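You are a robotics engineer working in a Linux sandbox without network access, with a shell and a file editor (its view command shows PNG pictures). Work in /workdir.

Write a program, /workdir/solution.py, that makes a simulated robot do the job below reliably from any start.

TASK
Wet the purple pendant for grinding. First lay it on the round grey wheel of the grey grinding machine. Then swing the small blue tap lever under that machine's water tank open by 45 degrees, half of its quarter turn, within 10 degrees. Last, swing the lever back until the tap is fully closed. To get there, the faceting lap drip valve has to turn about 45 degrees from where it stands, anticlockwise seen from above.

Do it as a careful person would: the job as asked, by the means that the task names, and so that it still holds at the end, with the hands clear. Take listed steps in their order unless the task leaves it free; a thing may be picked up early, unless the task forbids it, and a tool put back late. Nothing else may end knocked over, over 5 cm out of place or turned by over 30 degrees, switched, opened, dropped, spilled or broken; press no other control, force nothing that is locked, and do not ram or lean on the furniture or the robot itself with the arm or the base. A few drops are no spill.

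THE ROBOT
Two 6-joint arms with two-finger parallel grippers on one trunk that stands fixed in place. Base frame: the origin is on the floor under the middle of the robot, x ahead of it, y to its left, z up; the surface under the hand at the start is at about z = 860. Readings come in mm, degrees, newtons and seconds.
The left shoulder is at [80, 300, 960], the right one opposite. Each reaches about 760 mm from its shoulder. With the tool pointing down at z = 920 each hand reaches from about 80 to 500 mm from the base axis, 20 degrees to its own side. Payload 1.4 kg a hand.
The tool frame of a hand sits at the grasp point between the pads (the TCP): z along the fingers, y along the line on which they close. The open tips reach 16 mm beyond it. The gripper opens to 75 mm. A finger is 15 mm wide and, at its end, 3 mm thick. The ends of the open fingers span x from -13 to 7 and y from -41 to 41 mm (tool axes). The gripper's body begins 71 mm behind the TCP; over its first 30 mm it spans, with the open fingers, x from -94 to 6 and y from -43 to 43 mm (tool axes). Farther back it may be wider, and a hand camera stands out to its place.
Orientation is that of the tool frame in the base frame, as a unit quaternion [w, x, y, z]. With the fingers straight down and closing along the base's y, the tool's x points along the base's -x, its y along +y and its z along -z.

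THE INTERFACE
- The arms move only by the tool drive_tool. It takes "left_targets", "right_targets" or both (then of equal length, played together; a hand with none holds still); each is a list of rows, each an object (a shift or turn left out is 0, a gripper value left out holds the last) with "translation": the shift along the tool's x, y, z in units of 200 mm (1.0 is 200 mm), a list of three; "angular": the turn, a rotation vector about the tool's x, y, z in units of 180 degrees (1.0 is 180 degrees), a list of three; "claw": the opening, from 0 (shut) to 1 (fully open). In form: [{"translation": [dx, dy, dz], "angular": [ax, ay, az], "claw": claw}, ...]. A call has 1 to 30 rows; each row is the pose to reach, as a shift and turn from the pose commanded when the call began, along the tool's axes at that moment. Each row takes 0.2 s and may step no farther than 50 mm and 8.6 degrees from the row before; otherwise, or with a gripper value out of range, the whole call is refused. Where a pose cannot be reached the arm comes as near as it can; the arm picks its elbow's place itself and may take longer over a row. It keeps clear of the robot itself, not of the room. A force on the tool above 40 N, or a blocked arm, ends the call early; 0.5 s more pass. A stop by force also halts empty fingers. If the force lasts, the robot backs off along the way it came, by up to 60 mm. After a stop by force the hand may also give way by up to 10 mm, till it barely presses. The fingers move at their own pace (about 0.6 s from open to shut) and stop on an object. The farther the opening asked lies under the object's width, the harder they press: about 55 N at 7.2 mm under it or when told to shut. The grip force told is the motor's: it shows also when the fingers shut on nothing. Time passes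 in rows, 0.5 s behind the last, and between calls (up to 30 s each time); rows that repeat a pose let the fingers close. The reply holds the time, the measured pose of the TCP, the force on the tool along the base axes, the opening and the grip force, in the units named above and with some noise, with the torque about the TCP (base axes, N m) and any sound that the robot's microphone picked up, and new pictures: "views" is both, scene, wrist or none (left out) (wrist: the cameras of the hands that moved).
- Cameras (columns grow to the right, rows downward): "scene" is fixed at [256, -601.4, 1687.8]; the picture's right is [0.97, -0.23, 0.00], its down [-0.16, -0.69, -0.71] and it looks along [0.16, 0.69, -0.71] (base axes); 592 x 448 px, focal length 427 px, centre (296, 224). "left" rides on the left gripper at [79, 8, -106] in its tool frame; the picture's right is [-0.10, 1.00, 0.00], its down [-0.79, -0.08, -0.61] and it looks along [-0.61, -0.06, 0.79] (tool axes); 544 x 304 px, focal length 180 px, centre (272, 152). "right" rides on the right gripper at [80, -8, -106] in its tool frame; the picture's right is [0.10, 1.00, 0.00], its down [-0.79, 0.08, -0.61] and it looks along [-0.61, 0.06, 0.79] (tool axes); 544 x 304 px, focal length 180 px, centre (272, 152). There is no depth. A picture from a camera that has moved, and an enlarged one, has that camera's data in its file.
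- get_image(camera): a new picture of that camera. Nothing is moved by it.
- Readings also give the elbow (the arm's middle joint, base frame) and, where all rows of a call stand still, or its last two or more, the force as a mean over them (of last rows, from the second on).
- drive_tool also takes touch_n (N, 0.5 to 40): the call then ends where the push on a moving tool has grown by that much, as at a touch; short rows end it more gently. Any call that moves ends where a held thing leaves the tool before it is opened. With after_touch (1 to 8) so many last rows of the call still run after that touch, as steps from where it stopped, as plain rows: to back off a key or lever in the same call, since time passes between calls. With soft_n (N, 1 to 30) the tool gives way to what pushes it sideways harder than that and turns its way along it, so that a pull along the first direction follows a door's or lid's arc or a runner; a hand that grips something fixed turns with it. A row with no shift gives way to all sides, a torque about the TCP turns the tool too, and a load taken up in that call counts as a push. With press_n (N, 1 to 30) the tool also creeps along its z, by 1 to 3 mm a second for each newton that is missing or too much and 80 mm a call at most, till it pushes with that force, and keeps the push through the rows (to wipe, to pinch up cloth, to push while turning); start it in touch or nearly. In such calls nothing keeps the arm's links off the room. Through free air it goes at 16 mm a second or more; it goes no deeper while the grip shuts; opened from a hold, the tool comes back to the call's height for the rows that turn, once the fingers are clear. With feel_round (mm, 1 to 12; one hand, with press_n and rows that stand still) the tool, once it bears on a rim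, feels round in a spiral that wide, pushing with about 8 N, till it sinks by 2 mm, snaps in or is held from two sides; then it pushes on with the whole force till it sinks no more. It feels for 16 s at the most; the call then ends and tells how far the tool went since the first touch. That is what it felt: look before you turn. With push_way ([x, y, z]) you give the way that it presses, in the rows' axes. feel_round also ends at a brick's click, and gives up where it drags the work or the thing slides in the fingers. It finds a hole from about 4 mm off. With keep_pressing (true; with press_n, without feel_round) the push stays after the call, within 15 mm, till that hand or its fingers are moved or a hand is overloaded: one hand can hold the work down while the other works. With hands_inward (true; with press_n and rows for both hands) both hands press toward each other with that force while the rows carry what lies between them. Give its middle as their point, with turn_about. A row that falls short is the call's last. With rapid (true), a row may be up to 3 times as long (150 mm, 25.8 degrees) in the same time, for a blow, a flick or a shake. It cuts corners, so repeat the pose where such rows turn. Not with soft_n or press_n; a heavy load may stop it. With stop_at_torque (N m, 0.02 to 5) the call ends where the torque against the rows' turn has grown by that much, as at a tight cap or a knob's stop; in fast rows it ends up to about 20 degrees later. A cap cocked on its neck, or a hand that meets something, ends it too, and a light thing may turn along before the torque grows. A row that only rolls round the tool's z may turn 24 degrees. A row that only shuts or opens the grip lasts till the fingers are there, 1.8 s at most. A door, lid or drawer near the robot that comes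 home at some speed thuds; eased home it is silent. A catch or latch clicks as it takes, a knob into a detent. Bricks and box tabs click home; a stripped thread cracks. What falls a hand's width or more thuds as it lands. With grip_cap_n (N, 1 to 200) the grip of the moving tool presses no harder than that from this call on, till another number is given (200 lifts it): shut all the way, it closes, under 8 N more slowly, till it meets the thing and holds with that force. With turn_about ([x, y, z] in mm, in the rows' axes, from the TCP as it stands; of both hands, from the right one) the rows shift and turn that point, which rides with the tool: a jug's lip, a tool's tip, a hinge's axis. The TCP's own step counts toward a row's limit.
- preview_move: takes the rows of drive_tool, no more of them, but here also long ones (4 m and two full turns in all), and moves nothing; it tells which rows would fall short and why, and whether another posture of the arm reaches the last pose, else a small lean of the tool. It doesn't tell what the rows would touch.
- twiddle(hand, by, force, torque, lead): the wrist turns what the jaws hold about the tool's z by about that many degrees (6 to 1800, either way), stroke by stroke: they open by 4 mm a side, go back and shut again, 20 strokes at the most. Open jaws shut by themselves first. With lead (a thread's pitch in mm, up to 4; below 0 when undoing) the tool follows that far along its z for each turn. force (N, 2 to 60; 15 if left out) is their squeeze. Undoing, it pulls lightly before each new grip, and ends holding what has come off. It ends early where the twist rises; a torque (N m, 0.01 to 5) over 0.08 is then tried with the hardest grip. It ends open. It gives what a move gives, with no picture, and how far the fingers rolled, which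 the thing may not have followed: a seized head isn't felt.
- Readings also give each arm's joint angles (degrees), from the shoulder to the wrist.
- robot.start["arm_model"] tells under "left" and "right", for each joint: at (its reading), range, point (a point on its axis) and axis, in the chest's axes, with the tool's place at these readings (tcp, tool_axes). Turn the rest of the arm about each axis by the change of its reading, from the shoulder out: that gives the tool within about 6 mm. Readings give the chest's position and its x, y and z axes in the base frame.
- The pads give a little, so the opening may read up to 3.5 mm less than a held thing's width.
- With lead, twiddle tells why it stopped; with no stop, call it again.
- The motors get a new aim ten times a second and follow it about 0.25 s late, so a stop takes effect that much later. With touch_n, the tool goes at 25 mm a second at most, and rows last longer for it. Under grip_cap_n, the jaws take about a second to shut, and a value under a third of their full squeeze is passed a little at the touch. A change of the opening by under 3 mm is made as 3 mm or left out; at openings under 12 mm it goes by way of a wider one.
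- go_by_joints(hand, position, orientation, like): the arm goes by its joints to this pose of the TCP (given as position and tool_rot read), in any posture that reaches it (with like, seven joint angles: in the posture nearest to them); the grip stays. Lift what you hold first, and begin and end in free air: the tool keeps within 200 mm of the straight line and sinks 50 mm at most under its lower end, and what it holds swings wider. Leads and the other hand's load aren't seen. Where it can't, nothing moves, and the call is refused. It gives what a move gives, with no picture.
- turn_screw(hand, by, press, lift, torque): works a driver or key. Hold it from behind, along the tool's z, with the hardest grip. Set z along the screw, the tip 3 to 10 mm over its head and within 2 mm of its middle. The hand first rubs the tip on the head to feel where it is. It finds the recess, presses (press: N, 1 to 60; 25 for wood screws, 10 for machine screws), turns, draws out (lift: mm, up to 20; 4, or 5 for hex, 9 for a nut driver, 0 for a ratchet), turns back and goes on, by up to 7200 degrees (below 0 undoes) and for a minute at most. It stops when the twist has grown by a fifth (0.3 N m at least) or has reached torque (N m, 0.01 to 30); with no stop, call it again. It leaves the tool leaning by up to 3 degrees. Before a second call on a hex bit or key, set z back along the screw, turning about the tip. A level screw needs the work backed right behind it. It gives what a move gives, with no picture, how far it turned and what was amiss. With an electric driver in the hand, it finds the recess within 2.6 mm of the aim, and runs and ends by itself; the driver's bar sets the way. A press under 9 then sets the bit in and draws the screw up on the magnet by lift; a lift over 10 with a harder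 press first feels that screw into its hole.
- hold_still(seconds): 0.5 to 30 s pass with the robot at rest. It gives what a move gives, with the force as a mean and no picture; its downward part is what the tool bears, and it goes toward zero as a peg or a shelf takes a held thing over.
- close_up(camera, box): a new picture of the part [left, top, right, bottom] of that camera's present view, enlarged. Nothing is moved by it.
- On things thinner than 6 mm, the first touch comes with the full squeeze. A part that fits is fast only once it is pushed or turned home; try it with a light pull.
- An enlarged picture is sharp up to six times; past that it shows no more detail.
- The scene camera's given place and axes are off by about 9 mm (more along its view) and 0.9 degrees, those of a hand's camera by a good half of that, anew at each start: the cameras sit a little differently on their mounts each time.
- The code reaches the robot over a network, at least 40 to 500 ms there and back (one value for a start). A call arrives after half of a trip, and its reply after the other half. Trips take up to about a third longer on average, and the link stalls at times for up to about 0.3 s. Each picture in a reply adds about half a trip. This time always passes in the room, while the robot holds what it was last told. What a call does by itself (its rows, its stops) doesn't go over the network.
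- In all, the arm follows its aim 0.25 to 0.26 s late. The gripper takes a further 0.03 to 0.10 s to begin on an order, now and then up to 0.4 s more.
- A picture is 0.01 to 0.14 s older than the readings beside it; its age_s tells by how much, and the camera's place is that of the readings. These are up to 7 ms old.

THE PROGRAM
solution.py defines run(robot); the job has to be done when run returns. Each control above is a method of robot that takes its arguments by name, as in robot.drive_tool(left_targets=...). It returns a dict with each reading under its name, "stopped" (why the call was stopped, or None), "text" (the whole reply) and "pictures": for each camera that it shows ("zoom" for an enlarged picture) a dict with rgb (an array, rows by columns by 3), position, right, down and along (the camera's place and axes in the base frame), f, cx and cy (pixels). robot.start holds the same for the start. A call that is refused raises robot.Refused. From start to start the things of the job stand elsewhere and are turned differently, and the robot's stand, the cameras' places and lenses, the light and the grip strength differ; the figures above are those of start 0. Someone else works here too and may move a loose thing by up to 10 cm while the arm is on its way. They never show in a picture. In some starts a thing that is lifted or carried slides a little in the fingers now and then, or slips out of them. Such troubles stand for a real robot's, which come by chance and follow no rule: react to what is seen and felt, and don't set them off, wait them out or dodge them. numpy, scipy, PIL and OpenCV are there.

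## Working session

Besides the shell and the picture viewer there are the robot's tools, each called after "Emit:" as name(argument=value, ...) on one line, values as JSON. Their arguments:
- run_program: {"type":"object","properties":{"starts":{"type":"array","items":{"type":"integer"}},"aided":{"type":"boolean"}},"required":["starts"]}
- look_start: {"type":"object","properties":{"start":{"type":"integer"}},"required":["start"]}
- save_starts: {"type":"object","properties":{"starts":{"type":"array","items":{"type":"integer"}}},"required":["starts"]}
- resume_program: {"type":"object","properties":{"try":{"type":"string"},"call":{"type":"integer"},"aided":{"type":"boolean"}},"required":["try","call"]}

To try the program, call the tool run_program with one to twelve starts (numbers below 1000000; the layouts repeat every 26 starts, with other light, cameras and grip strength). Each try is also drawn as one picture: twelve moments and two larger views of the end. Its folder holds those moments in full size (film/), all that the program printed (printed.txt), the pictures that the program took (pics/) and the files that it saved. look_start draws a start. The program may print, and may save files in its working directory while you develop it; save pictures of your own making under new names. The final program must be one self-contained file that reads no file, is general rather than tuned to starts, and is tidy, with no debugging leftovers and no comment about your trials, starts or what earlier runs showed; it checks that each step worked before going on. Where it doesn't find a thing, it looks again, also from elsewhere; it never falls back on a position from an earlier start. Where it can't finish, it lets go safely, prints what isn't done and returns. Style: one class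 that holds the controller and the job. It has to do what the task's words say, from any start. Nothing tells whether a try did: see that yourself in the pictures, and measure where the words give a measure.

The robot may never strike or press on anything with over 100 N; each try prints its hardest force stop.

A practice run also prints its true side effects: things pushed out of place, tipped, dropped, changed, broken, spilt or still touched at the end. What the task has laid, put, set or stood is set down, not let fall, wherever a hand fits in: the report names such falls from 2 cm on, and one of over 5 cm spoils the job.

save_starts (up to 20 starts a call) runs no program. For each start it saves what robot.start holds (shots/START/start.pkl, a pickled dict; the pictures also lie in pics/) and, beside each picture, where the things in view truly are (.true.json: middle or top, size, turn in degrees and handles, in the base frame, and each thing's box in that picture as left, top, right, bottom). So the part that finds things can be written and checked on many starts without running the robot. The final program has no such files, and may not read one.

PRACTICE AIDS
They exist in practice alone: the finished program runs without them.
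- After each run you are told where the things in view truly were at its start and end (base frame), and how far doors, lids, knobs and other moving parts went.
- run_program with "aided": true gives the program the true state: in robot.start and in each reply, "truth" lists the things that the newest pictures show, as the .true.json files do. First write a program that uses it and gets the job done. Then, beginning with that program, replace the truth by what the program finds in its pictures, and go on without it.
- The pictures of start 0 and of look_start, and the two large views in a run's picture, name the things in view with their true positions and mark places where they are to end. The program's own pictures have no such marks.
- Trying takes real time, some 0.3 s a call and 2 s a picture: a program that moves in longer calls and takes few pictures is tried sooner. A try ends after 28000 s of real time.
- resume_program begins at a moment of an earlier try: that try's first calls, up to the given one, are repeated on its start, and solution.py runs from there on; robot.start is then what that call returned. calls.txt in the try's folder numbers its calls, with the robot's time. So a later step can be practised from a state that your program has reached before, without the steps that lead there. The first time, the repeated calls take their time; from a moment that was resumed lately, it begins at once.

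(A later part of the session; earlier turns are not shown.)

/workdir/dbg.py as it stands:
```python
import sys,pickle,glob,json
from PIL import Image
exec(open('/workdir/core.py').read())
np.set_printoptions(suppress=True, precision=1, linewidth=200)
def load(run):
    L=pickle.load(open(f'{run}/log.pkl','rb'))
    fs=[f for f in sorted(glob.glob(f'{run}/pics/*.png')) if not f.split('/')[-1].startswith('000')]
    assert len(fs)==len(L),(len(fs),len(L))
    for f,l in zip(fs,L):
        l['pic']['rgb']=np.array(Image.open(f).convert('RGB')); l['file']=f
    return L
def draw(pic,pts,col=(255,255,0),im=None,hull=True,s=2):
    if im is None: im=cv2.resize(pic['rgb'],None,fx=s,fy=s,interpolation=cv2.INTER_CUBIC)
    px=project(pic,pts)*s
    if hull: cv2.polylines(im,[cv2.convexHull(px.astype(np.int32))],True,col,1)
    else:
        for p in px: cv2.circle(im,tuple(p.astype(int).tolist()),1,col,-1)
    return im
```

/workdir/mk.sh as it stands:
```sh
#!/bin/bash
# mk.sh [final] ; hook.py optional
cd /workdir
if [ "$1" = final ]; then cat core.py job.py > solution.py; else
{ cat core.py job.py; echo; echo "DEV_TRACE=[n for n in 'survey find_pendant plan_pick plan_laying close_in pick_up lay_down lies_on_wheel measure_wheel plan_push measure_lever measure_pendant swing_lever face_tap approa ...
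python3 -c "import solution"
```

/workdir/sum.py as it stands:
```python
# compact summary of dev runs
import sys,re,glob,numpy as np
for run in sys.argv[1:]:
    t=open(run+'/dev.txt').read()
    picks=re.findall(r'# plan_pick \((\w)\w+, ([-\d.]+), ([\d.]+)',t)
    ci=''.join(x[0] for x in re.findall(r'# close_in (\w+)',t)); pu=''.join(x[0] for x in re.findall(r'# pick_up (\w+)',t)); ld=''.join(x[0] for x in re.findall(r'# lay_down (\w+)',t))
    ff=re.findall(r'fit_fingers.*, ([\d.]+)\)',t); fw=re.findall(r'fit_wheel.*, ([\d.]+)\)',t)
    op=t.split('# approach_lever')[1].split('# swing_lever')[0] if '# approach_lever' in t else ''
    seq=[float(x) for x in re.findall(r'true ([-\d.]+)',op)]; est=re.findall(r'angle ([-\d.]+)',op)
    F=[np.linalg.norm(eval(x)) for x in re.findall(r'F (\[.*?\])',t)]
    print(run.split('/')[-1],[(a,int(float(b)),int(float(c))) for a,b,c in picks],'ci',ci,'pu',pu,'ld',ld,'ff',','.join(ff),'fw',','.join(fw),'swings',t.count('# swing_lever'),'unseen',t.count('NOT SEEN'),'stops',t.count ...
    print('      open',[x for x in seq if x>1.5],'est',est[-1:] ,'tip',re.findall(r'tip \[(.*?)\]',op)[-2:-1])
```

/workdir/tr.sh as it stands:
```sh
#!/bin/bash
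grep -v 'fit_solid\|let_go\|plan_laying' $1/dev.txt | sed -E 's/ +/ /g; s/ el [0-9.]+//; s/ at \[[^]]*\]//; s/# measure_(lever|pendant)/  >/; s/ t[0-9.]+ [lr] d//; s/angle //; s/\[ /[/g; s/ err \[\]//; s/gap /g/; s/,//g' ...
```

```bash
cd /workdir && ./tr.sh runs/018_start171 | sed -n '/DROP/,$p' | cut -c1-180 | head -40; python3 showfit.py runs/018_start171 19 20 21 22 23 24; python3 sum.py runs/017_* runs/018_start1{46,50,55,62} 2>/dev/null | grep open
```

```text
# DROP mode 4 [575.6 143.9 1028.8]
 c34 [0. 0. 0.] F [-4.9 0.7 -2.0] g50.1 
 c35 [0. 0. 0.] F [-4.2 2.0 -3.2] g0.0 
# lower False 
# lay_down False 
 c37 [0. 0. 0.] F [1.1 0.1 -0.2] g63.7   > 
 c40 [-281.8 323.4 11.8] err [1. 0.6 1.5] F [1.8 0.3 1.9] g63.7 
 c41 [4.5 -0.2 -0.4] err [0.4 0. -2.9] F [-1.5 0.5 -2.3] g75.0   > 
 c44 [54.3 -165.5 0.8] err [-2.8 0. -3.4] F [-3.1 2.0 -3.3] g63.7 
 c45 [50.5 166.1 3.5] err [-2.6 0.5 -0.1] F [-1.7 -0.3 -1.3] g75.0   > 
 c48 [-144.8 252.2 -0.3] err [-0.9 -2.7 -2.9] F [-1.1 -0.1 0.3] g63.7 
 c49 [-143.4 -253. -3.4] err [0.9 1.6 -5.9] F [0.4 1.8 -1.7] g75.0   > 
 c52 [0. 0. 0.] F [-0.8 -0.9 -1.9] g74.7 
 c53 [119. -437.2 41. ] err [2.9 1.4 2.4] F [-2.1 1.9 -2.1] g74.7   > centre-tip [172.5 -28.6 -78.5]
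# find_pendant ([473.4 162.5 951.4] 18.89) 
# plan_pick (left -3.61 45.00) 
 c56 [60.7 53.6 -58.5] err [1.4 -1.7 1. ] F [1.4 -2.6 2.1] g63.7 
# close_in False 
# pick_up False   > 
 c60 [-89.3 297.9 17.5] err [-2.6 -0.1 -3.4] F [-1.7 -3.3 -5.4] g63.7 
 c61 [92.3 85.7 5.7] err [0.5 0. 2. ] F [-2.3 0.2 -2.0] g75.0   > 
 c64 [56.8 -167.8 6.5] err [-1.7 -0.8 1.6] F [-2.4 1.0 -3.5] g63.7 
 c65 [49.8 167.6 -8.7] err [-3.8 0.1 -7.7] F [-2.4 -1.2 -2.1] g75.0   > 
 c68 [-146.6 254.3 -5.7] err [-1.1 0.3 -1.8] F [0.6 -2.2 -1.6] g63.7 
 c69 [-143.2 -254.4 8.6] err [0.8 -1.4 1.5] F [0.1 -0.5 0.3] g75.0   > 
 c72 [0. 0. 0.] F [-0.3 -1.9 -1.1] g74.7 
 c73 [117.8 -438.8 40.2] err [2.6 0.2 0.7] F [-2.0 2.3 -2.4] g74.7   > centre-tip [171.2 -25.7 -78.2]
# find_pendant ([472.2 162.2 951.9] -2.43) 
# plan_pick (left -36.18 45.00) 
 c76 [77.6 101.5 -58.8] err [1. 1.5 1.3] F [2.2 -1.3 1.6] g63.7 
# close_in False 
# pick_up False   > 
 c80 [-103.8 250. 17.7] err [-0.3 -1.3 -1.5] F [-3.1 -2.2 -5.1] g63.7 
 c81 [92.4 87.5 -3.3] err [-1.1 -1. 3.7] F [-1.7 -1.1 0.4] g75.0   > 
 c84 [54.3 -167.5 2. ] err [-1.9 -0.3 -1.1] F [-1.4 1.4 -2.0] g63.7 
 c85 [53.3 166.9 -1.3] err [-3.3 -1.6 -1.2] F [-1.2 -1.2 -1.4] g75.0   > 
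 c88 [-145.4 253.9 -0.7] err [-0.5 -2.3 -2.8] F [0.0 -1.5 -0.6] g63.7 
 c89 [-145.7 -255.1 2.5] err [-0.7 0. -2.5] F [-0.2 2.2 -2.5] g75.0   > 
 c92 [0. 0. 0.] F [-0.7 -0.5 -0.7] g74.7 
 c93 [117.1 -438.7 40.7] err [1.5 -1. 1.2] F [-3.9 3.3 -5.7] g74.7   > centre-tip [189. 0.1 -44.8]
      open [3.0, 11.4, 15.6, 23.9, 29.0, 36.1, 37.6, 43.0, 43.1] est ['43.2'] tip ['  6.4 -15.7  -0.3']
      open [9.0, 17.9, 23.5, 27.6, 32.5, 33.9, 42.8, 43.1] est ['42.9'] tip ['  5.7 -14.9   0.1']
      open [3.0, 8.8, 19.6, 29.0, 38.2, 44.2, 44.2] est ['43.7'] tip ['  7.  -16.   -0.6']
      open [3.3, 11.7, 23.7, 32.2, 36.7, 46.2, 46.3] est ['45.8'] tip ['  7.  -15.1   0.7']
      open [3.6, 9.4, 17.0, 22.7, 33.6, 37.9, 40.8, 40.9] est ['40.4'] tip ['  5.  -15.    0.3']
      open [2.9, 13.8, 22.0, 28.5, 35.5, 36.5, 38.1, 41.2, 43.9] est ['44.2'] tip ['  6.8 -17.   -0.9']
      open [2.4, 10.3, 27.0, 34.7, 40.7, 41.2] est ['42.0'] tip ['  5.5 -15.4   0.3']
      open [] est [] tip []
      open [6.1, 8.5, 13.1, 19.7, 32.1, 38.5, 39.5, 39.6] est ['39.6'] tip ['  7.3 -18.5  -0.5']
      open [4.9, 11.6, 15.3, 22.1, 25.7, 32.6, 34.7, 40.0, 40.1] est ['40.8'] tip ['  4.9 -14.8   0.2']
      open [7.8, 16.0, 27.7, 33.9, 38.4, 48.5, 49.1] est ['49.8'] tip ['  8.9 -15.8  -0.4']
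      open [4.6, 14.0, 19.3, 26.9, 31.6, 40.4, 40.4] est ['39.6'] tip ['  5.3 -15.9   0.4']
```

View /workdir/a.png

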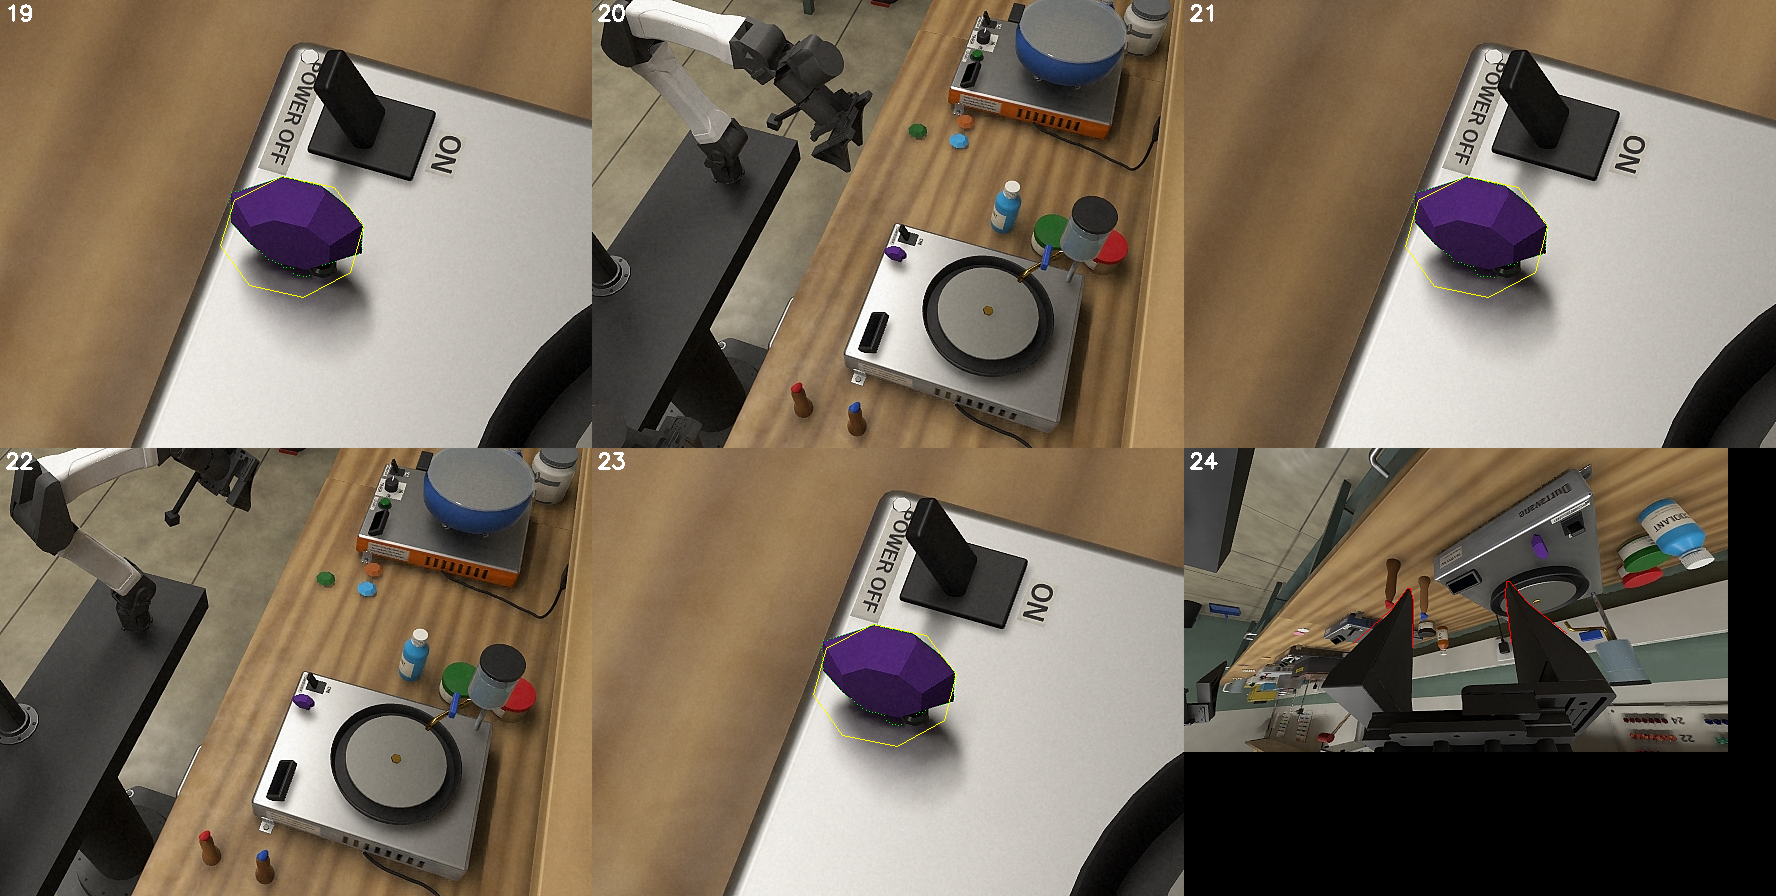

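```bash
cd /workdir && cp core.py core_v4.py && cp job.py job_v4.py && ./mk.sh final && python3 -m pyflakes solution.py 2>&1 | head; wc -l solution.py; grep -n "open(\|truth\|pickle\|print(" solution.py; python3 - <<'E'
import re,ast
s=open('/workdir/solution.py').read()
t=ast.parse(s)
names=[n.name for n in ast.walk(t) if isinstance(n,ast.FunctionDef)]+[x.id for n in t.body if isinstance(n,ast.Assign) for tg in n.targets for x in ast.walk(tg) if isinstance(x,ast.Name)]
print('unused',[n for n in names if len(re.findall(r'\b'+n+r'\b',s))<2])
E
```

```text
python3.13: No module named pyflakes
1020 solution.py
1015:            print(f"Stopped: {trouble}. Not done: {'; '.join(self.undone)}.")
unused ['__init__']
```

Emit:
run_program(starts=[2001,2028,2055,2082,2109,2136,2163,2190,2217,2244,2271,2298])

```text
start 2001: the program ran to its end; ended at 149 s after 127 calls; force stops 0; side effects: none; picture: runs/019_start2001/film.png
truly, at the start (base frame, mm): dull pendant middle [482.0, 257.0, 867.0], turned -70.0 degrees; faceting lap wheel middle [672.0, 474.0, 947.0], turned to 0.0 degrees (shut 0.0, open 360.0); faceting lap drip valve middle [665.0, 573.0, 1045.0], turned to 0.0 degrees (shut 0.0, open 90.0); faceting lap power switch middle [466.0, 423.0, 946.0], turned to -28.0 degrees (shut -28.0, open 28.0); dull pendant middle [335.0, 457.0, 867.0], turned 135.0 degrees; machine bench second drawer middle [571.0, 288.0, 755.0], slid to 0.0 (shut 0.0, open 320.0); dull pendant middle [402.0, 524.0, 867.0], turned 135.0 degrees; dull pendant middle [360.0, 566.0, 867.0], turned 135.0 degrees; dop stick middle [654.0, 138.0, 918.0], turned 135.0 degrees; dop stick middle [721.0, 205.0, 918.0], turned 135.0 degrees; coolant bottle middle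 [487.0, 636.0, 921.0], turned -45.0 degrees; coolant cap middle [487.0, 636.0, 978.0], turned -45.0 degrees; fine grit tin middle [571.0, 691.0, 887.0], turned -67.0 degrees
truly, at the end (base frame, mm): dull pendant middle [641.0, 462.0, 961.0], turned -50.0 degrees; faceting lap wheel middle [672.0, 474.0, 947.0], turned to -0.0 degrees (shut 0.0, open 360.0); faceting lap drip valve middle [665.0, 573.0, 1045.0], turned to -0.0 degrees (shut 0.0, open 90.0); faceting lap power switch middle [466.0, 423.0, 946.0], turned to -28.0 degrees (shut -28.0, open 28.0); dull pendant middle [335.0, 457.0, 867.0], turned 135.0 degrees; dull pendant middle [402.0, 524.0, 867.0], turned 135.0 degrees; dull pendant middle [360.0, 566.0, 867.0], turned 135.0 degrees; machine bench second drawer middle [571.0, 288.0, 755.0], slid to 0.0 (shut 0.0, open 320.0); coolant cap middle [487.0, 636.0, 978.0], turned -45.0 degrees; dop stick middle [654.0, 138.0, 918.0], turned 135.0 degrees; coolant bottle middle [487.0, 636.0, 921.0], turned -45.0 degrees; dop stick middle [721.0, 205.0, 918.0], turned 135.0 degrees
truly, parts that move: faceting lap wheel turns from 0 (shut) to 360 (open) degrees: 0 at the start, 0 to 0 on the way, -0 at the end; faceting lap drip valve turns from 0 (shut) to 90 (open) degrees: 0 at the start, 0 to 40.5 on the way, -0 at the end; faceting lap power switch turns from -28 (shut) to 28 (open) degrees: -28 at the start, -28 to -28 on the way, -28 at the end; machine bench second drawer slides from 0 (shut) to 320 (open) mm: 0 at the start, 0 to 0 on the way, 0 at the end

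start 2028: the program ran to its end; ended at 146 s after 133 calls; force stops 0; side effects: none; picture: runs/019_start2028/film.png
truly, at the start (base frame, mm): dull pendant middle [381.0, 86.0, 867.0], turned -106.0 degrees; faceting lap wheel middle [660.0, 110.0, 947.0], turned to 0.0 degrees (shut 0.0, open 360.0); faceting lap drip valve middle [725.0, 185.0, 1045.0], turned to 0.0 degrees (shut 0.0, open 90.0); dop stick middle [410.0, -115.0, 918.0], turned 90.0 degrees; bead drill power switch middle [488.0, -470.0, 926.0], turned to -28.0 degrees (shut -28.0, open 28.0); faceting lap power switch middle [478.0, 220.0, 946.0], turned to -28.0 degrees (shut -28.0, open 28.0); dop stick middle [505.0, -115.0, 918.0], turned 90.0 degrees; dull pendant middle [481.0, 490.0, 867.0], turned 90.0 degrees; machine bench second drawer middle [457.0, 50.0, 755.0], slid to 0.0 (shut 0.0, open 320.0); dull pendant middle [576.0, 490.0, 867.0], turned 90.0 degrees; coolant bottle middle [644.0, 355.0, 921.0], turned -90.0 degrees; drill bits tin middle [742.0, -355.0, 887.0], turned -78.0 degrees; bead drill chuck middle [620.0, -550.0, 998.0], turned to 0.0 degrees (shut 0.0, open 360.0); coolant cap middle [644.0, 355.0, 978.0], turned -90.0 degrees; dull pendant middle [576.0, 550.0, 867.0], turned 90.0 degrees; bead drill ram middle [620.0, -550.0, 1055.0], slid to -0.0 (shut 0.0, open 35.0)
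truly, at the end (base frame, mm): dull pendant middle [629.0, 124.0, 961.0], turned -86.0 degrees; faceting lap wheel middle [660.0, 110.0, 947.0], turned to 0.0 degrees (shut 0.0, open 360.0); faceting lap drip valve middle [725.0, 185.0, 1045.0], turned to 0.0 degrees (shut 0.0, open 90.0); faceting lap power switch middle [478.0, 220.0, 946.0], turned to -28.0 degrees (shut -28.0, open 28.0); bead drill power switch middle [488.0, -470.0, 926.0], turned to -28.0 degrees (shut -28.0, open 28.0); dull pendant middle [481.0, 490.0, 867.0], turned 90.0 degrees; coolant cap middle [644.0, 355.0, 978.0], turned -90.0 degrees; coolant bottle middle [644.0, 355.0, 921.0], turned -90.0 degrees; bead drill ram middle [620.0, -550.0, 1055.0], slid to -0.0 (shut 0.0, open 35.0); bead drill chuck middle [620.0, -550.0, 998.0], turned to 0.0 degrees (shut 0.0, open 360.0); dull pendant middle [576.0, 490.0, 867.0], turned 90.0 degrees; shell disc middle [410.0, -745.0, 863.0], turned 90.0 degrees; bead drill lever middle [584.0, -623.0, 1193.0], turned to -0.0 degrees (shut 0.0, open 60.0); dull pendant middle [576.0, 550.0, 867.0], turned 90.0 degrees; dop stick middle [410.0, -115.0, 918.0], turned 90.0 degrees; shell disc middle [505.0, -745.0, 863.0], turned 90.0 degrees
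truly, parts that move: faceting lap wheel turns from 0 (shut) to 360 (open) degrees: 0 at the start, 0 to 0 on the way, 0 at the end; faceting lap drip valve turns from 0 (shut) to 90 (open) degrees: 0 at the start, 0 to 41.1 on the way, 0 at the end; bead drill power switch turns from -28 (shut) to 28 (open) degrees: -28 at the start, -28 to -28 on the way, -28 at the end; faceting lap power switch turns from -28 (shut) to 28 (open) degrees: -28 at the start, -28 to -28 on the way, -28 at the end; machine bench second drawer slides from 0 (shut) to 320 (open) mm: 0 at the start, 0 to 0 on the way, 0 at the end; bead drill chuck turns from 0 (shut) to 360 (open) degrees: 0 at the start, 0 to 0 on the way, 0 at the end; bead drill ram slides from 0 (shut) to 35 (open) mm: -0 at the start, -0 to -0 on the way, -0 at the end; bead drill lever turns from 0 (shut) to 60 (open) degrees: -0 at the start, -0 to -0 on the way, -0 at the end

start 2055: the program ran to its end; ended at 159 s after 128 calls; force stops 0; side effects: none; picture: runs/019_start2055/film.png
truly, at the start (base frame, mm): dull pendant middle [494.0, 223.0, 867.0], turned -107.0 degrees; faceting lap wheel middle [601.0, 544.0, 947.0], turned to 0.0 degrees (shut 0.0, open 360.0); faceting lap drip valve middle [594.0, 643.0, 1045.0], turned to 0.0 degrees (shut 0.0, open 90.0); machine bench second drawer middle [500.0, 359.0, 755.0], slid to 0.0 (shut 0.0, open 320.0); dop stick middle [583.0, 209.0, 918.0], turned 135.0 degrees; dop stick middle [651.0, 276.0, 918.0], turned 135.0 degrees; dull pendant middle [213.0, 579.0, 867.0], turned 135.0 degrees; coolant bottle middle [416.0, 706.0, 921.0], turned -45.0 degrees; coolant cap middle [416.0, 706.0, 978.0], turned -45.0 degrees
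truly, at the end (base frame, mm): dull pendant middle [569.0, 531.0, 961.0], turned -86.0 degrees; faceting lap wheel middle [601.0, 544.0, 947.0], turned to 3.7 degrees (shut 0.0, open 360.0); faceting lap drip valve middle [594.0, 643.0, 1045.0], turned to 0.0 degrees (shut 0.0, open 90.0); faceting lap power switch middle [395.0, 494.0, 946.0], turned to -28.0 degrees (shut -28.0, open 28.0); dop stick middle [583.0, 209.0, 918.0], turned 135.0 degrees; machine bench second drawer middle [500.0, 359.0, 755.0], slid to 0.0 (shut 0.0, open 320.0); dop stick middle [651.0, 276.0, 918.0], turned 135.0 degrees; dull pendant middle [213.0, 579.0, 867.0], turned 135.0 degrees; dull pendant middle [280.0, 646.0, 867.0], turned 135.0 degrees; coolant cap middle [416.0, 706.0, 978.0], turned -45.0 degrees; coolant bottle middle [416.0, 706.0, 921.0], turned -45.0 degrees; dull pendant middle [238.0, 689.0, 867.0], turned 135.0 degrees
truly, parts that move: faceting lap wheel turns from 0 (shut) to 360 (open) degrees: 0 at the start, 0 to 3.8 on the way, 3.7 at the end; faceting lap drip valve turns from 0 (shut) to 90 (open) degrees: 0 at the start, 0 to 42.2 on the way, 0 at the end; machine bench second drawer slides from 0 (shut) to 320 (open) mm: 0 at the start, 0 to 0 on the way, 0 at the end; faceting lap power switch turns from -28 (shut) to 28 (open) degrees: -28 at the start, -28 to -28 on the way, -28 at the end

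start 2082: the program ran to its end; ended at 165 s after 140 calls; force stops 0; side effects: none; picture: runs/019_start2082/film.png
truly, at the start (base frame, mm): dull pendant middle [362.0, -18.0, 867.0], turned -41.0 degrees; faceting lap wheel middle [660.0, 10.0, 947.0], turned to 0.0 degrees (shut 0.0, open 360.0); faceting lap drip valve middle [725.0, 85.0, 1045.0], turned to 0.0 degrees (shut 0.0, open 90.0); dull pendant middle [410.0, 313.0, 867.0], turned 90.0 degrees; dop stick middle [410.0, -215.0, 918.0], turned 90.0 degrees; dull pendant middle [505.0, 313.0, 867.0], turned 90.0 degrees; dull pendant middle [505.0, 373.0, 867.0], turned 90.0 degrees; dop stick middle [505.0, -215.0, 918.0], turned 90.0 degrees; faceting lap power switch middle [478.0, 120.0, 946.0], turned to -28.0 degrees (shut -28.0, open 28.0); coolant bottle middle [644.0, 255.0, 921.0], turned -90.0 degrees; machine bench second drawer middle [457.0, -50.0, 755.0], slid to 0.0 (shut 0.0, open 320.0); drill bits tin middle [742.0, -455.0, 887.0], turned -78.0 degrees; bead drill chuck middle [620.0, -650.0, 998.0], turned to 0.0 degrees (shut 0.0, open 360.0); bead drill ram middle [620.0, -650.0, 1055.0], slid to -0.0 (shut 0.0, open 35.0); bead tumbler cord middle [800.0, 496.0, 883.0]
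truly, at the end (base frame, mm): dull pendant middle [627.0, 18.0, 961.0], turned -38.0 degrees; faceting lap wheel middle [660.0, 10.0, 947.0], turned to 0.6 degrees (shut 0.0, open 360.0); faceting lap drip valve middle [725.0, 85.0, 1045.0], turned to 0.0 degrees (shut 0.0, open 90.0); dull pendant middle [410.0, 313.0, 867.0], turned 90.0 degrees; bead drill power switch middle [488.0, -570.0, 926.0], turned to -28.0 degrees (shut -28.0, open 28.0); dull pendant middle [505.0, 313.0, 867.0], turned 90.0 degrees; faceting lap power switch middle [478.0, 120.0, 946.0], turned to -28.0 degrees (shut -28.0, open 28.0); dull pendant middle [505.0, 373.0, 867.0], turned 90.0 degrees; dop stick middle [410.0, -215.0, 918.0], turned 90.0 degrees; coolant cap middle [644.0, 255.0, 978.0], turned -90.0 degrees; coolant bottle middle [644.0, 255.0, 921.0], turned -90.0 degrees; dop stick middle [505.0, -215.0, 918.0], turned 90.0 degrees; bead drill chuck middle [620.0, -650.0, 998.0], turned to 0.0 degrees (shut 0.0, open 360.0); bead drill ram middle [620.0, -650.0, 1055.0], slid to -0.0 (shut 0.0, open 35.0); bead drill lever middle [584.0, -723.0, 1193.0], turned to -0.0 degrees (shut 0.0, open 60.0); fine grit tin middle [742.0, 235.0, 887.0], turned -112.0 degrees
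truly, parts that move: faceting lap wheel turns from 0 (shut) to 360 (open) degrees: 0 at the start, 0 to 0.6 on the way, 0.6 at the end; faceting lap drip valve turns from 0 (shut) to 90 (open) degrees: 0 at the start, 0 to 41.5 on the way, 0 at the end; faceting lap power switch turns from -28 (shut) to 28 (open) degrees: -28 at the start, -28 to -28 on the way, -28 at the end; machine bench second drawer slides from 0 (shut) to 320 (open) mm: 0 at the start, 0 to 0 on the way, 0 at the end; bead drill chuck turns from 0 (shut) to 360 (open) degrees: 0 at the start, 0 to 0 on the way, 0 at the end; bead drill ram slides from 0 (shut) to 35 (open) mm: -0 at the start, -0 to -0 on the way, -0 at the end; bead drill lever turns from 0 (shut) to 60 (open) degrees: -0 at the start, -0 to -0 on the way, -0 at the end; bead drill power switch turns from -28 (shut) to 28 (open) degrees: -28 at the start, -28 to -28 on the way, -28 at the end

start 2109: the program ran to its end; ended at 194 s after 146 calls; force stops 0; side effects: none; picture: runs/019_start2109/film.png
truly, at the start (base frame, mm): dull pendant middle [416.0, -24.0, 867.0], turned -67.0 degrees; faceting lap wheel middle [660.0, 10.0, 947.0], turned to 0.0 degrees (shut 0.0, open 360.0); faceting lap drip valve middle [725.0, 85.0, 1045.0], turned to 0.0 degrees (shut 0.0, open 90.0); dop stick middle [410.0, -215.0, 918.0], turned 90.0 degrees; dull pendant middle [410.0, 356.0, 867.0], turned 90.0 degrees; dop stick middle [505.0, -215.0, 918.0], turned 90.0 degrees; dull pendant middle [505.0, 356.0, 867.0], turned 90.0 degrees; dull pendant middle [505.0, 416.0, 867.0], turned 90.0 degrees; faceting lap power switch middle [478.0, 120.0, 946.0], turned to -28.0 degrees (shut -28.0,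 open 28.0); machine bench second drawer middle [457.0, -50.0, 755.0], slid to 0.0 (shut 0.0, open 320.0); coolant bottle middle [644.0, 255.0, 921.0], turned -90.0 degrees; coolant cap middle [644.0, 255.0, 978.0], turned -90.0 degrees; drill bits tin middle [742.0, -455.0, 887.0], turned -78.0 degrees; faceting lap cord middle [800.0, -168.0, 883.0]; bead drill chuck middle [620.0, -650.0, 998.0], turned to 0.0 degrees (shut 0.0, open 360.0); fine grit tin middle [742.0, 235.0, 887.0], turned -112.0 degrees
truly, at the end (base frame, mm): dull pendant middle [635.0, 26.0, 961.0], turned -49.0 degrees; faceting lap wheel middle [660.0, 10.0, 947.0], turned to -0.2 degrees (shut 0.0, open 360.0); faceting lap drip valve middle [725.0, 85.0, 1045.0], turned to 0.0 degrees (shut 0.0, open 90.0); dull pendant middle [410.0, 356.0, 867.0], turned 90.0 degrees; dull pendant middle [505.0, 356.0, 867.0], turned 90.0 degrees; faceting lap power switch middle [478.0, 120.0, 946.0], turned to -28.0 degrees (shut -28.0, open 28.0); bead drill power switch middle [488.0, -570.0, 926.0], turned to -28.0 degrees (shut -28.0, open 28.0); dull pendant middle [505.0, 416.0, 867.0], turned 90.0 degrees; coolant cap middle [644.0, 255.0, 978.0], turned -90.0 degrees; dop stick middle [410.0, -215.0, 918.0], turned 90.0 degrees; coolant bottle middle [644.0, 255.0, 921.0], turned -90.0 degrees; dop stick middle [505.0, -215.0, 918.0], turned 90.0 degrees; bead drill ram middle [620.0, -650.0, 1055.0], slid to -0.0 (shut 0.0, open 35.0); bead drill chuck middle [620.0, -650.0, 998.0], turned to 0.0 degrees (shut 0.0, open 360.0); bead drill lever middle [584.0, -723.0, 1193.0], turned to -0.0 degrees (shut 0.0, open 60.0); fine grit tin middle [742.0, 235.0, 887.0], turned -112.0 degrees
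truly, parts that move: faceting lap wheel turns from 0 (shut) to 360 (open) degrees: 0 at the start, -0.3 to 0 on the way, -0.2 at the end; faceting lap drip valve turns from 0 (shut) to 90 (open) degrees: 0 at the start, 0 to 43.7 on the way, 0 at the end; faceting lap power switch turns from -28 (shut) to 28 (open) degrees: -28 at the start, -28 to -28 on the way, -28 at the end; machine bench second drawer slides from 0 (shut) to 320 (open) mm: 0 at the start, 0 to 0 on the way, 0 at the end; bead drill chuck turns from 0 (shut) to 360 (open) degrees: 0 at the start, 0 to 0 on the way, 0 at the end; bead drill ram slides from 0 (shut) to 35 (open) mm: -0 at the start, -0 to -0 on the way, -0 at the end; bead drill lever turns from 0 (shut) to 60 (open) degrees: -0 at the start, -0 to -0 on the way, -0 at the end; bead drill power switch turns from -28 (shut) to 28 (open) degrees: -28 at the start, -28 to -28 on the way, -28 at the end

start 2136: the program ran to its end; ended at 193 s after 138 calls; force stops 0; side effects: none; picture: runs/019_start2136/film.png
truly, at the start (base frame, mm): dull pendant middle [415.0, 227.0, 867.0], turned -106.0 degrees; faceting lap wheel middle [660.0, 210.0, 947.0], turned to 0.0 degrees (shut 0.0, open 360.0); faceting lap drip valve middle [725.0, 285.0, 1045.0], turned to 0.0 degrees (shut 0.0, open 90.0); faceting lap power switch middle [478.0, 320.0, 946.0], turned to -28.0 degrees (shut -28.0, open 28.0); machine bench second drawer middle [457.0, 150.0, 755.0], slid to 0.0 (shut 0.0, open 320.0); dop stick middle [410.0, -15.0, 918.0], turned 90.0 degrees; dull pendant middle [476.0, 590.0, 867.0], turned 90.0 degrees; dop stick middle [505.0, -15.0, 918.0], turned 90.0 degrees; coolant bottle middle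 [644.0, 455.0, 921.0], turned -90.0 degrees; coolant cap middle [644.0, 455.0, 978.0], turned -90.0 degrees; dull pendant middle [571.0, 590.0, 867.0], turned 90.0 degrees; shell disc middle [505.0, -645.0, 863.0], turned 90.0 degrees; drill bits tin middle [742.0, -255.0, 887.0], turned -78.0 degrees; dull pendant middle [571.0, 650.0, 867.0], turned 90.0 degrees
truly, at the end (base frame, mm): dull pendant middle [627.0, 217.0, 961.0], turned -121.0 degrees; faceting lap wheel middle [660.0, 210.0, 947.0], turned to 0.2 degrees (shut 0.0, open 360.0); faceting lap drip valve middle [725.0, 285.0, 1045.0], turned to 0.0 degrees (shut 0.0, open 90.0); faceting lap power switch middle [478.0, 320.0, 946.0], turned to -28.0 degrees (shut -28.0, open 28.0); bead drill power switch middle [488.0, -370.0, 926.0], turned to -28.0 degrees (shut -28.0, open 28.0); shell disc middle [410.0, -645.0, 863.0], turned 90.0 degrees; shell disc middle [410.0, -705.0, 863.0], turned 90.0 degrees; bead drill ram middle [620.0, -450.0, 1055.0], slid to -0.0 (shut 0.0, open 35.0); bead drill chuck middle [620.0, -450.0, 998.0], turned to 0.0 degrees (shut 0.0, open 360.0); shell disc middle [505.0, -645.0, 863.0], turned 90.0 degrees; coolant cap middle [644.0, 455.0, 978.0], turned -90.0 degrees; machine bench second drawer middle [457.0, 150.0, 755.0], slid to 0.0 (shut 0.0, open 320.0); dop stick middle [410.0, -15.0, 918.0], turned 90.0 degrees; coolant bottle middle [644.0, 455.0, 921.0], turned -90.0 degrees; dull pendant middle [476.0, 590.0, 867.0], turned 90.0 degrees; dop stick middle [505.0, -15.0, 918.0], turned 90.0 degrees
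truly, parts that move: faceting lap wheel turns from 0 (shut) to 360 (open) degrees: 0 at the start, 0 to 0.2 on the way, 0.2 at the end; faceting lap drip valve turns from 0 (shut) to 90 (open) degrees: 0 at the start, 0 to 41.5 on the way, 0 at the end; faceting lap power switch turns from -28 (shut) to 28 (open) degrees: -28 at the start, -28 to -28 on the way, -28 at the end; machine bench second drawer slides from 0 (shut) to 320 (open) mm: 0 at the start, 0 to 0 on the way, 0 at the end; bead drill power switch turns from -28 (shut) to 28 (open) degrees: -28 at the start, -28 to -28 on the way, -28 at the end; bead drill ram slides from 0 (shut) to 35 (open) mm: -0 at the start, -0 to -0 on the way, -0 at the end; bead drill chuck turns from 0 (shut) to 360 (open) degrees: 0 at the start, 0 to 0 on the way, 0 at the end

start 2163: the program ran to its end; ended at 123 s after 135 calls; force stops 0; side effects: none; picture: runs/019_start2163/film.png
truly, at the start (base frame, mm): dull pendant middle [332.0, -158.0, 867.0], turned 128.0 degrees; faceting lap wheel middle [660.0, 10.0, 947.0], turned to 0.0 degrees (shut 0.0, open 360.0); faceting lap drip valve middle [725.0, 85.0, 1045.0], turned to 0.0 degrees (shut 0.0, open 90.0); dop stick middle [410.0, -215.0, 918.0], turned 90.0 degrees; dull pendant middle [410.0, 271.0, 867.0], turned 90.0 degrees; dop stick middle [505.0, -215.0, 918.0], turned 90.0 degrees; dull pendant middle [505.0, 271.0, 867.0], turned 90.0 degrees; dull pendant middle [505.0, 331.0, 867.0], turned 90.0 degrees; faceting lap power switch middle [478.0, 120.0, 946.0], turned to -28.0 degrees (shut -28.0, open 28.0); machine bench second drawer middle [457.0, -50.0, 755.0], slid to 0.0 (shut 0.0, open 320.0); coolant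 bottle middle [644.0, 255.0, 921.0], turned -90.0 degrees; coolant cap middle [644.0, 255.0, 978.0], turned -90.0 degrees; drill bits tin middle [742.0, -455.0, 887.0], turned -78.0 degrees; faceting lap cord middle [800.0, -168.0, 883.0]; bead drill chuck middle [620.0, -650.0, 998.0], turned to 0.0 degrees (shut 0.0, open 360.0); fine grit tin middle [742.0, 235.0, 887.0], turned -112.0 degrees
truly, at the end (base frame, mm): dull pendant middle [637.0, 29.0, 961.0], turned 177.0 degrees; faceting lap wheel middle [660.0, 10.0, 947.0], turned to 1.1 degrees (shut 0.0, open 360.0); faceting lap drip valve middle [725.0, 85.0, 1045.0], turned to 0.0 degrees (shut 0.0, open 90.0); dull pendant middle [410.0, 271.0, 867.0], turned 90.0 degrees; dull pendant middle [505.0, 271.0, 867.0], turned 90.0 degrees; dull pendant middle [505.0, 331.0, 867.0], turned 90.0 degrees; faceting lap power switch middle [478.0, 120.0, 946.0], turned to -28.0 degrees (shut -28.0, open 28.0); bead drill power switch middle [488.0, -570.0, 926.0], turned to -28.0 degrees (shut -28.0, open 28.0); dop stick middle [410.0, -215.0, 918.0], turned 90.0 degrees; coolant cap middle [644.0, 255.0, 978.0], turned -90.0 degrees; coolant bottle middle [644.0, 255.0, 921.0], turned -90.0 degrees; dop stick middle [505.0, -215.0, 918.0], turned 90.0 degrees; bead drill ram middle [620.0, -650.0, 1055.0], slid to -0.0 (shut 0.0, open 35.0); bead drill chuck middle [620.0, -650.0, 998.0], turned to 0.0 degrees (shut 0.0, open 360.0); bead drill lever middle [584.0, -723.0, 1193.0], turned to -0.0 degrees (shut 0.0, open 60.0); fine grit tin middle [742.0, 235.0, 887.0], turned -112.0 degrees
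truly, parts that move: faceting lap wheel turns from 0 (shut) to 360 (open) degrees: 0 at the start, -1.8 to 1.1 on the way, 1.1 at the end; faceting lap drip valve turns from 0 (shut) to 90 (open) degrees: 0 at the start, 0 to 41.9 on the way, 0 at the end; faceting lap power switch turns from -28 (shut) to 28 (open) degrees: -28 at the start, -28 to -28 on the way, -28 at the end; machine bench second drawer slides from 0 (shut) to 320 (open) mm: 0 at the start, 0 to 0 on the way, 0 at the end; bead drill chuck turns from 0 (shut) to 360 (open) degrees: 0 at the start, 0 to 0 on the way, 0 at the end; bead drill ram slides from 0 (shut) to 35 (open) mm: -0 at the start, -0 to -0 on the way, -0 at the end; bead drill power switch turns from -28 (shut) to 28 (open) degrees: -28 at the start, -28 to -28 on the way, -28 at the end; bead drill lever turns from 0 (shut) to 60 (open) degrees: -0 at the start, -0 to -0 on the way, -0 at the end

start 2190: the program ran to its end; ended at 157 s after 137 calls; force stops 0; side effects: none; picture: runs/019_start2190/film.png
truly, at the start (base frame, mm): dull pendant middle [400.0, 122.0, 867.0], turned -109.0 degrees; faceting lap wheel middle [660.0, 110.0, 947.0], turned to 0.0 degrees (shut 0.0, open 360.0); faceting lap drip valve middle [725.0, 185.0, 1045.0], turned to 0.0 degrees (shut 0.0, open 90.0); dop stick middle [410.0, -115.0, 918.0], turned 90.0 degrees; bead drill power switch middle [488.0, -470.0, 926.0], turned to -28.0 degrees (shut -28.0, open 28.0); faceting lap power switch middle [478.0, 220.0, 946.0], turned to -28.0 degrees (shut -28.0, open 28.0); dop stick middle [505.0, -115.0, 918.0], turned 90.0 degrees; dull pendant middle [410.0, 527.0, 867.0], turned 90.0 degrees; dull pendant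 middle [505.0, 527.0, 867.0], turned 90.0 degrees; machine bench second drawer middle [457.0, 50.0, 755.0], slid to 0.0 (shut 0.0, open 320.0); coolant bottle middle [644.0, 355.0, 921.0], turned -90.0 degrees; drill bits tin middle [742.0, -355.0, 887.0], turned -78.0 degrees; bead drill chuck middle [620.0, -550.0, 998.0], turned to 0.0 degrees (shut 0.0, open 360.0); dull pendant middle [505.0, 587.0, 867.0], turned 90.0 degrees; coolant cap middle [644.0, 355.0, 978.0], turned -90.0 degrees; bead drill ram middle [620.0, -550.0, 1055.0], slid to -0.0 (shut 0.0, open 35.0)
truly, at the end (base frame, mm): dull pendant middle [630.0, 121.0, 961.0], turned -85.0 degrees; faceting lap wheel middle [660.0, 110.0, 947.0], turned to 0.0 degrees (shut 0.0, open 360.0); faceting lap drip valve middle [725.0, 185.0, 1045.0], turned to 0.0 degrees (shut 0.0, open 90.0); faceting lap power switch middle [478.0, 220.0, 946.0], turned to -28.0 degrees (shut -28.0, open 28.0); bead drill power switch middle [488.0, -470.0, 926.0], turned to -28.0 degrees (shut -28.0, open 28.0); coolant cap middle [644.0, 355.0, 978.0], turned -90.0 degrees; coolant bottle middle [644.0, 355.0, 921.0], turned -90.0 degrees; bead drill ram middle [620.0, -550.0, 1055.0], slid to -0.0 (shut 0.0, open 35.0); bead drill chuck middle [620.0, -550.0, 998.0], turned to 0.0 degrees (shut 0.0, open 360.0); shell disc middle [410.0, -745.0, 863.0], turned 90.0 degrees; bead drill lever middle [584.0, -623.0, 1193.0], turned to -0.0 degrees (shut 0.0, open 60.0); machine bench second drawer middle [457.0, 50.0, 755.0], slid to 0.0 (shut 0.0, open 320.0); shell disc middle [505.0, -745.0, 863.0], turned 90.0 degrees; dop stick middle [410.0, -115.0, 918.0], turned 90.0 degrees; shell disc middle [410.0, -805.0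, 863.0], turned 90.0 degrees; fine grit tin middle [742.0, 335.0, 887.0], turned -112.0 degrees
truly, parts that move: faceting lap wheel turns from 0 (shut) to 360 (open) degrees: 0 at the start, 0 to 0 on the way, 0 at the end; faceting lap drip valve turns from 0 (shut) to 90 (open) degrees: 0 at the start, 0 to 46.1 on the way, 0 at the end; bead drill power switch turns from -28 (shut) to 28 (open) degrees: -28 at the start, -28 to -28 on the way, -28 at the end; faceting lap power switch turns from -28 (shut) to 28 (open) degrees: -28 at the start, -28 to -28 on the way, -28 at the end; machine bench second drawer slides from 0 (shut) to 320 (open) mm: 0 at the start, 0 to 0 on the way, 0 at the end; bead drill chuck turns from 0 (shut) to 360 (open) degrees: 0 at the start, 0 to 0 on the way, 0 at the end; bead drill ram slides from 0 (shut) to 35 (open) mm: -0 at the start, -0 to -0 on the way, -0 at the end; bead drill lever turns from 0 (shut) to 60 (open) degrees: -0 at the start, -0 to -0 on the way, -0 at the end

start 2217: the program ran to its end; ended at 164 s after 128 calls; force stops 0; side effects: none; picture: runs/019_start2217/film.png
truly, at the start (base frame, mm): dull pendant middle [349.0, 153.0, 867.0], turned 43.0 degrees; faceting lap wheel middle [660.0, 110.0, 947.0], turned to 0.0 degrees (shut 0.0, open 360.0); faceting lap drip valve middle [725.0, 185.0, 1045.0], turned to 0.0 degrees (shut 0.0, open 90.0); dop stick middle [410.0, -115.0, 918.0], turned 90.0 degrees; faceting lap power switch middle [478.0, 220.0, 946.0], turned to -28.0 degrees (shut -28.0, open 28.0); bead drill power switch middle [488.0, -470.0, 926.0], turned to -28.0 degrees (shut -28.0, open 28.0); dop stick middle [505.0, -115.0, 918.0], turned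 90.0 degrees; dull pendant middle [505.0, 384.0, 867.0], turned 90.0 degrees; dull pendant middle [505.0, 444.0, 867.0], turned 90.0 degrees; machine bench second drawer middle [457.0, 50.0, 755.0], slid to 0.0 (shut 0.0, open 320.0); coolant bottle middle [644.0, 355.0, 921.0], turned -90.0 degrees; drill bits tin middle [742.0, -355.0, 887.0], turned -78.0 degrees; coolant cap middle [644.0, 355.0, 978.0], turned -90.0 degrees; bead drill chuck middle [620.0, -550.0, 998.0], turned to 0.0 degrees (shut 0.0, open 360.0); fine grit tin middle [742.0, 335.0, 887.0], turned -112.0 degrees; drill oil bottle middle [840.0, -355.0, 921.0], turned -97.0 degrees
truly, at the end (base frame, mm): dull pendant middle [630.0, 120.0, 961.0], turned 51.0 degrees; faceting lap wheel middle [660.0, 110.0, 947.0], turned to -0.6 degrees (shut 0.0, open 360.0); faceting lap drip valve middle [725.0, 185.0, 1045.0], turned to 0.0 degrees (shut 0.0, open 90.0); faceting lap power switch middle [478.0, 220.0, 946.0], turned to -28.0 degrees (shut -28.0, open 28.0); dull pendant middle [410.0, 384.0, 867.0], turned 90.0 degrees; dull pendant middle [505.0, 384.0, 867.0], turned 90.0 degrees; bead drill power switch middle [488.0, -470.0, 926.0], turned to -28.0 degrees (shut -28.0, open 28.0); dull pendant middle [505.0, 444.0, 867.0], turned 90.0 degrees; coolant cap middle [644.0, 355.0, 978.0], turned -90.0 degrees; coolant bottle middle [644.0, 355.0, 921.0], turned -90.0 degrees; bead drill ram middle [620.0, -550.0, 1055.0], slid to -0.0 (shut 0.0, open 35.0); bead drill chuck middle [620.0, -550.0, 998.0], turned to 0.0 degrees (shut 0.0, open 360.0); shell disc middle [410.0, -745.0, 863.0], turned 90.0 degrees; bead drill lever middle [584.0, -623.0, 1193.0], turned to -0.0 degrees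 (shut 0.0, open 60.0); machine bench second drawer middle [457.0, 50.0, 755.0], slid to 0.0 (shut 0.0, open 320.0); shell disc middle [505.0, -745.0, 863.0], turned 90.0 degrees
truly, parts that move: faceting lap wheel turns from 0 (shut) to 360 (open) degrees: 0 at the start, -0.6 to 0 on the way, -0.6 at the end; faceting lap drip valve turns from 0 (shut) to 90 (open) degrees: 0 at the start, 0 to 44.7 on the way, 0 at the end; faceting lap power switch turns from -28 (shut) to 28 (open) degrees: -28 at the start, -28 to -28 on the way, -28 at the end; bead drill power switch turns from -28 (shut) to 28 (open) degrees: -28 at the start, -28 to -28 on the way, -28 at the end; machine bench second drawer slides from 0 (shut) to 320 (open) mm: 0 at the start, 0 to 0 on the way, 0 at the end; bead drill chuck turns from 0 (shut) to 360 (open) degrees: 0 at the start, 0 to 0 on the way, 0 at the end; bead drill ram slides from 0 (shut) to 35 (open) mm: -0 at the start, -0 to -0 on the way, -0 at the end; bead drill lever turns from 0 (shut) to 60 (open) degrees: -0 at the start, -0 to -0 on the way, -0 at the end

start 2244: the program ran to its end; ended at 119 s after 129 calls; force stops 0; side effects: none; picture: runs/019_start2244/film.png
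truly, at the start (base frame, mm): dull pendant middle [410.0, -14.0, 867.0], turned 122.0 degrees; faceting lap wheel middle [660.0, 10.0, 947.0], turned to 0.0 degrees (shut 0.0, open 360.0); faceting lap drip valve middle [725.0, 85.0, 1045.0], turned to 0.0 degrees (shut 0.0, open 90.0); dop stick middle [410.0, -215.0, 918.0], turned 90.0 degrees; dull pendant middle [410.0, 338.0, 867.0], turned 90.0 degrees; dop stick middle [505.0, -215.0, 918.0], turned 90.0 degrees; dull pendant middle [505.0, 338.0, 867.0], turned 90.0 degrees; dull pendant middle [505.0, 398.0, 867.0], turned 90.0 degrees; faceting lap power switch middle [478.0, 120.0, 946.0], turned to -28.0 degrees (shut -28.0, open 28.0); bead drill power switch middle [488.0, -570.0, 926.0], turned to -28.0 degrees (shut -28.0, open 28.0); machine bench second drawer middle [457.0, -50.0, 755.0], slid to 0.0 (shut 0.0, open 320.0); coolant bottle middle [644.0, 255.0, 921.0], turned -90.0 degrees; coolant cap middle [644.0, 255.0, 978.0], turned -90.0 degrees; bead tumbler start button middle [486.0, 650.0, 928.0], slid to -0.0 (shut 0.0, open 6.0); faceting lap cord middle [800.0, -168.0, 883.0]; fine grit tin middle [742.0, 235.0, 887.0], turned -112.0 degrees
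truly, at the end (base frame, mm): dull pendant middle [630.0, 21.0, 961.0], turned 141.0 degrees; faceting lap wheel middle [660.0, 10.0, 947.0], turned to 0.3 degrees (shut 0.0, open 360.0); faceting lap drip valve middle [725.0, 85.0, 1045.0], turned to 0.0 degrees (shut 0.0, open 90.0); dull pendant middle [410.0, 338.0, 867.0], turned 90.0 degrees; dull pendant middle [505.0, 338.0, 867.0], turned 90.0 degrees; faceting lap power switch middle [478.0, 120.0, 946.0], turned to -28.0 degrees (shut -28.0, open 28.0); dull pendant middle [505.0, 398.0, 867.0], turned 90.0 degrees; bead drill power switch middle [488.0, -570.0, 926.0], turned to -28.0 degrees (shut -28.0, open 28.0); coolant cap middle [644.0, 255.0, 978.0], turned -90.0 degrees; dop stick middle [410.0, -215.0, 918.0], turned 90.0 degrees; coolant bottle middle [644.0, 255.0, 921.0], turned -90.0 degrees; dop stick middle [505.0, -215.0, 918.0], turned 90.0 degrees; bead drill ram middle [620.0, -650.0, 1055.0], slid to -0.0 (shut 0.0, open 35.0); bead drill chuck middle [620.0, -650.0, 998.0], turned to 0.0 degrees (shut 0.0, open 360.0); bead tumbler start button middle [486.0, 650.0, 928.0], slid to -0.0 (shut 0.0, open 6.0); bead drill lever middle [584.0, -723.0, 1193.0], turned to -0.0 degrees (shut 0.0, open 60.0)
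truly, parts that move: faceting lap wheel turns from 0 (shut) to 360 (open) degrees: 0 at the start, 0 to 0.3 on the way, 0.3 at the end; faceting lap drip valve turns from 0 (shut) to 90 (open) degrees: 0 at the start, 0 to 45 on the way, 0 at the end; faceting lap power switch turns from -28 (shut) to 28 (open) degrees: -28 at the start, -28 to -28 on the way, -28 at the end; bead drill power switch turns from -28 (shut) to 28 (open) degrees: -28 at the start, -28 to -28 on the way, -28 at the end; machine bench second drawer slides from 0 (shut) to 320 (open) mm: 0 at the start, 0 to 0 on the way, 0 at the end; bead tumbler start button slides from 0 (shut) to 6 (open) mm: -0 at the start, -0 to -0 on the way, -0 at the end; bead drill lever turns from 0 (shut) to 60 (open) degrees: -0 at the start, -0 to -0 on the way, -0 at the end; bead tumbler timer dial turns from 0 (shut) to 180 (open) degrees: 0 at the start, 0 to 0 on the way, 0 at the end

start 2271: the program ran to its end; ended at 132 s after 131 calls; force stops 0; side effects: none; picture: runs/019_start2271/film.png
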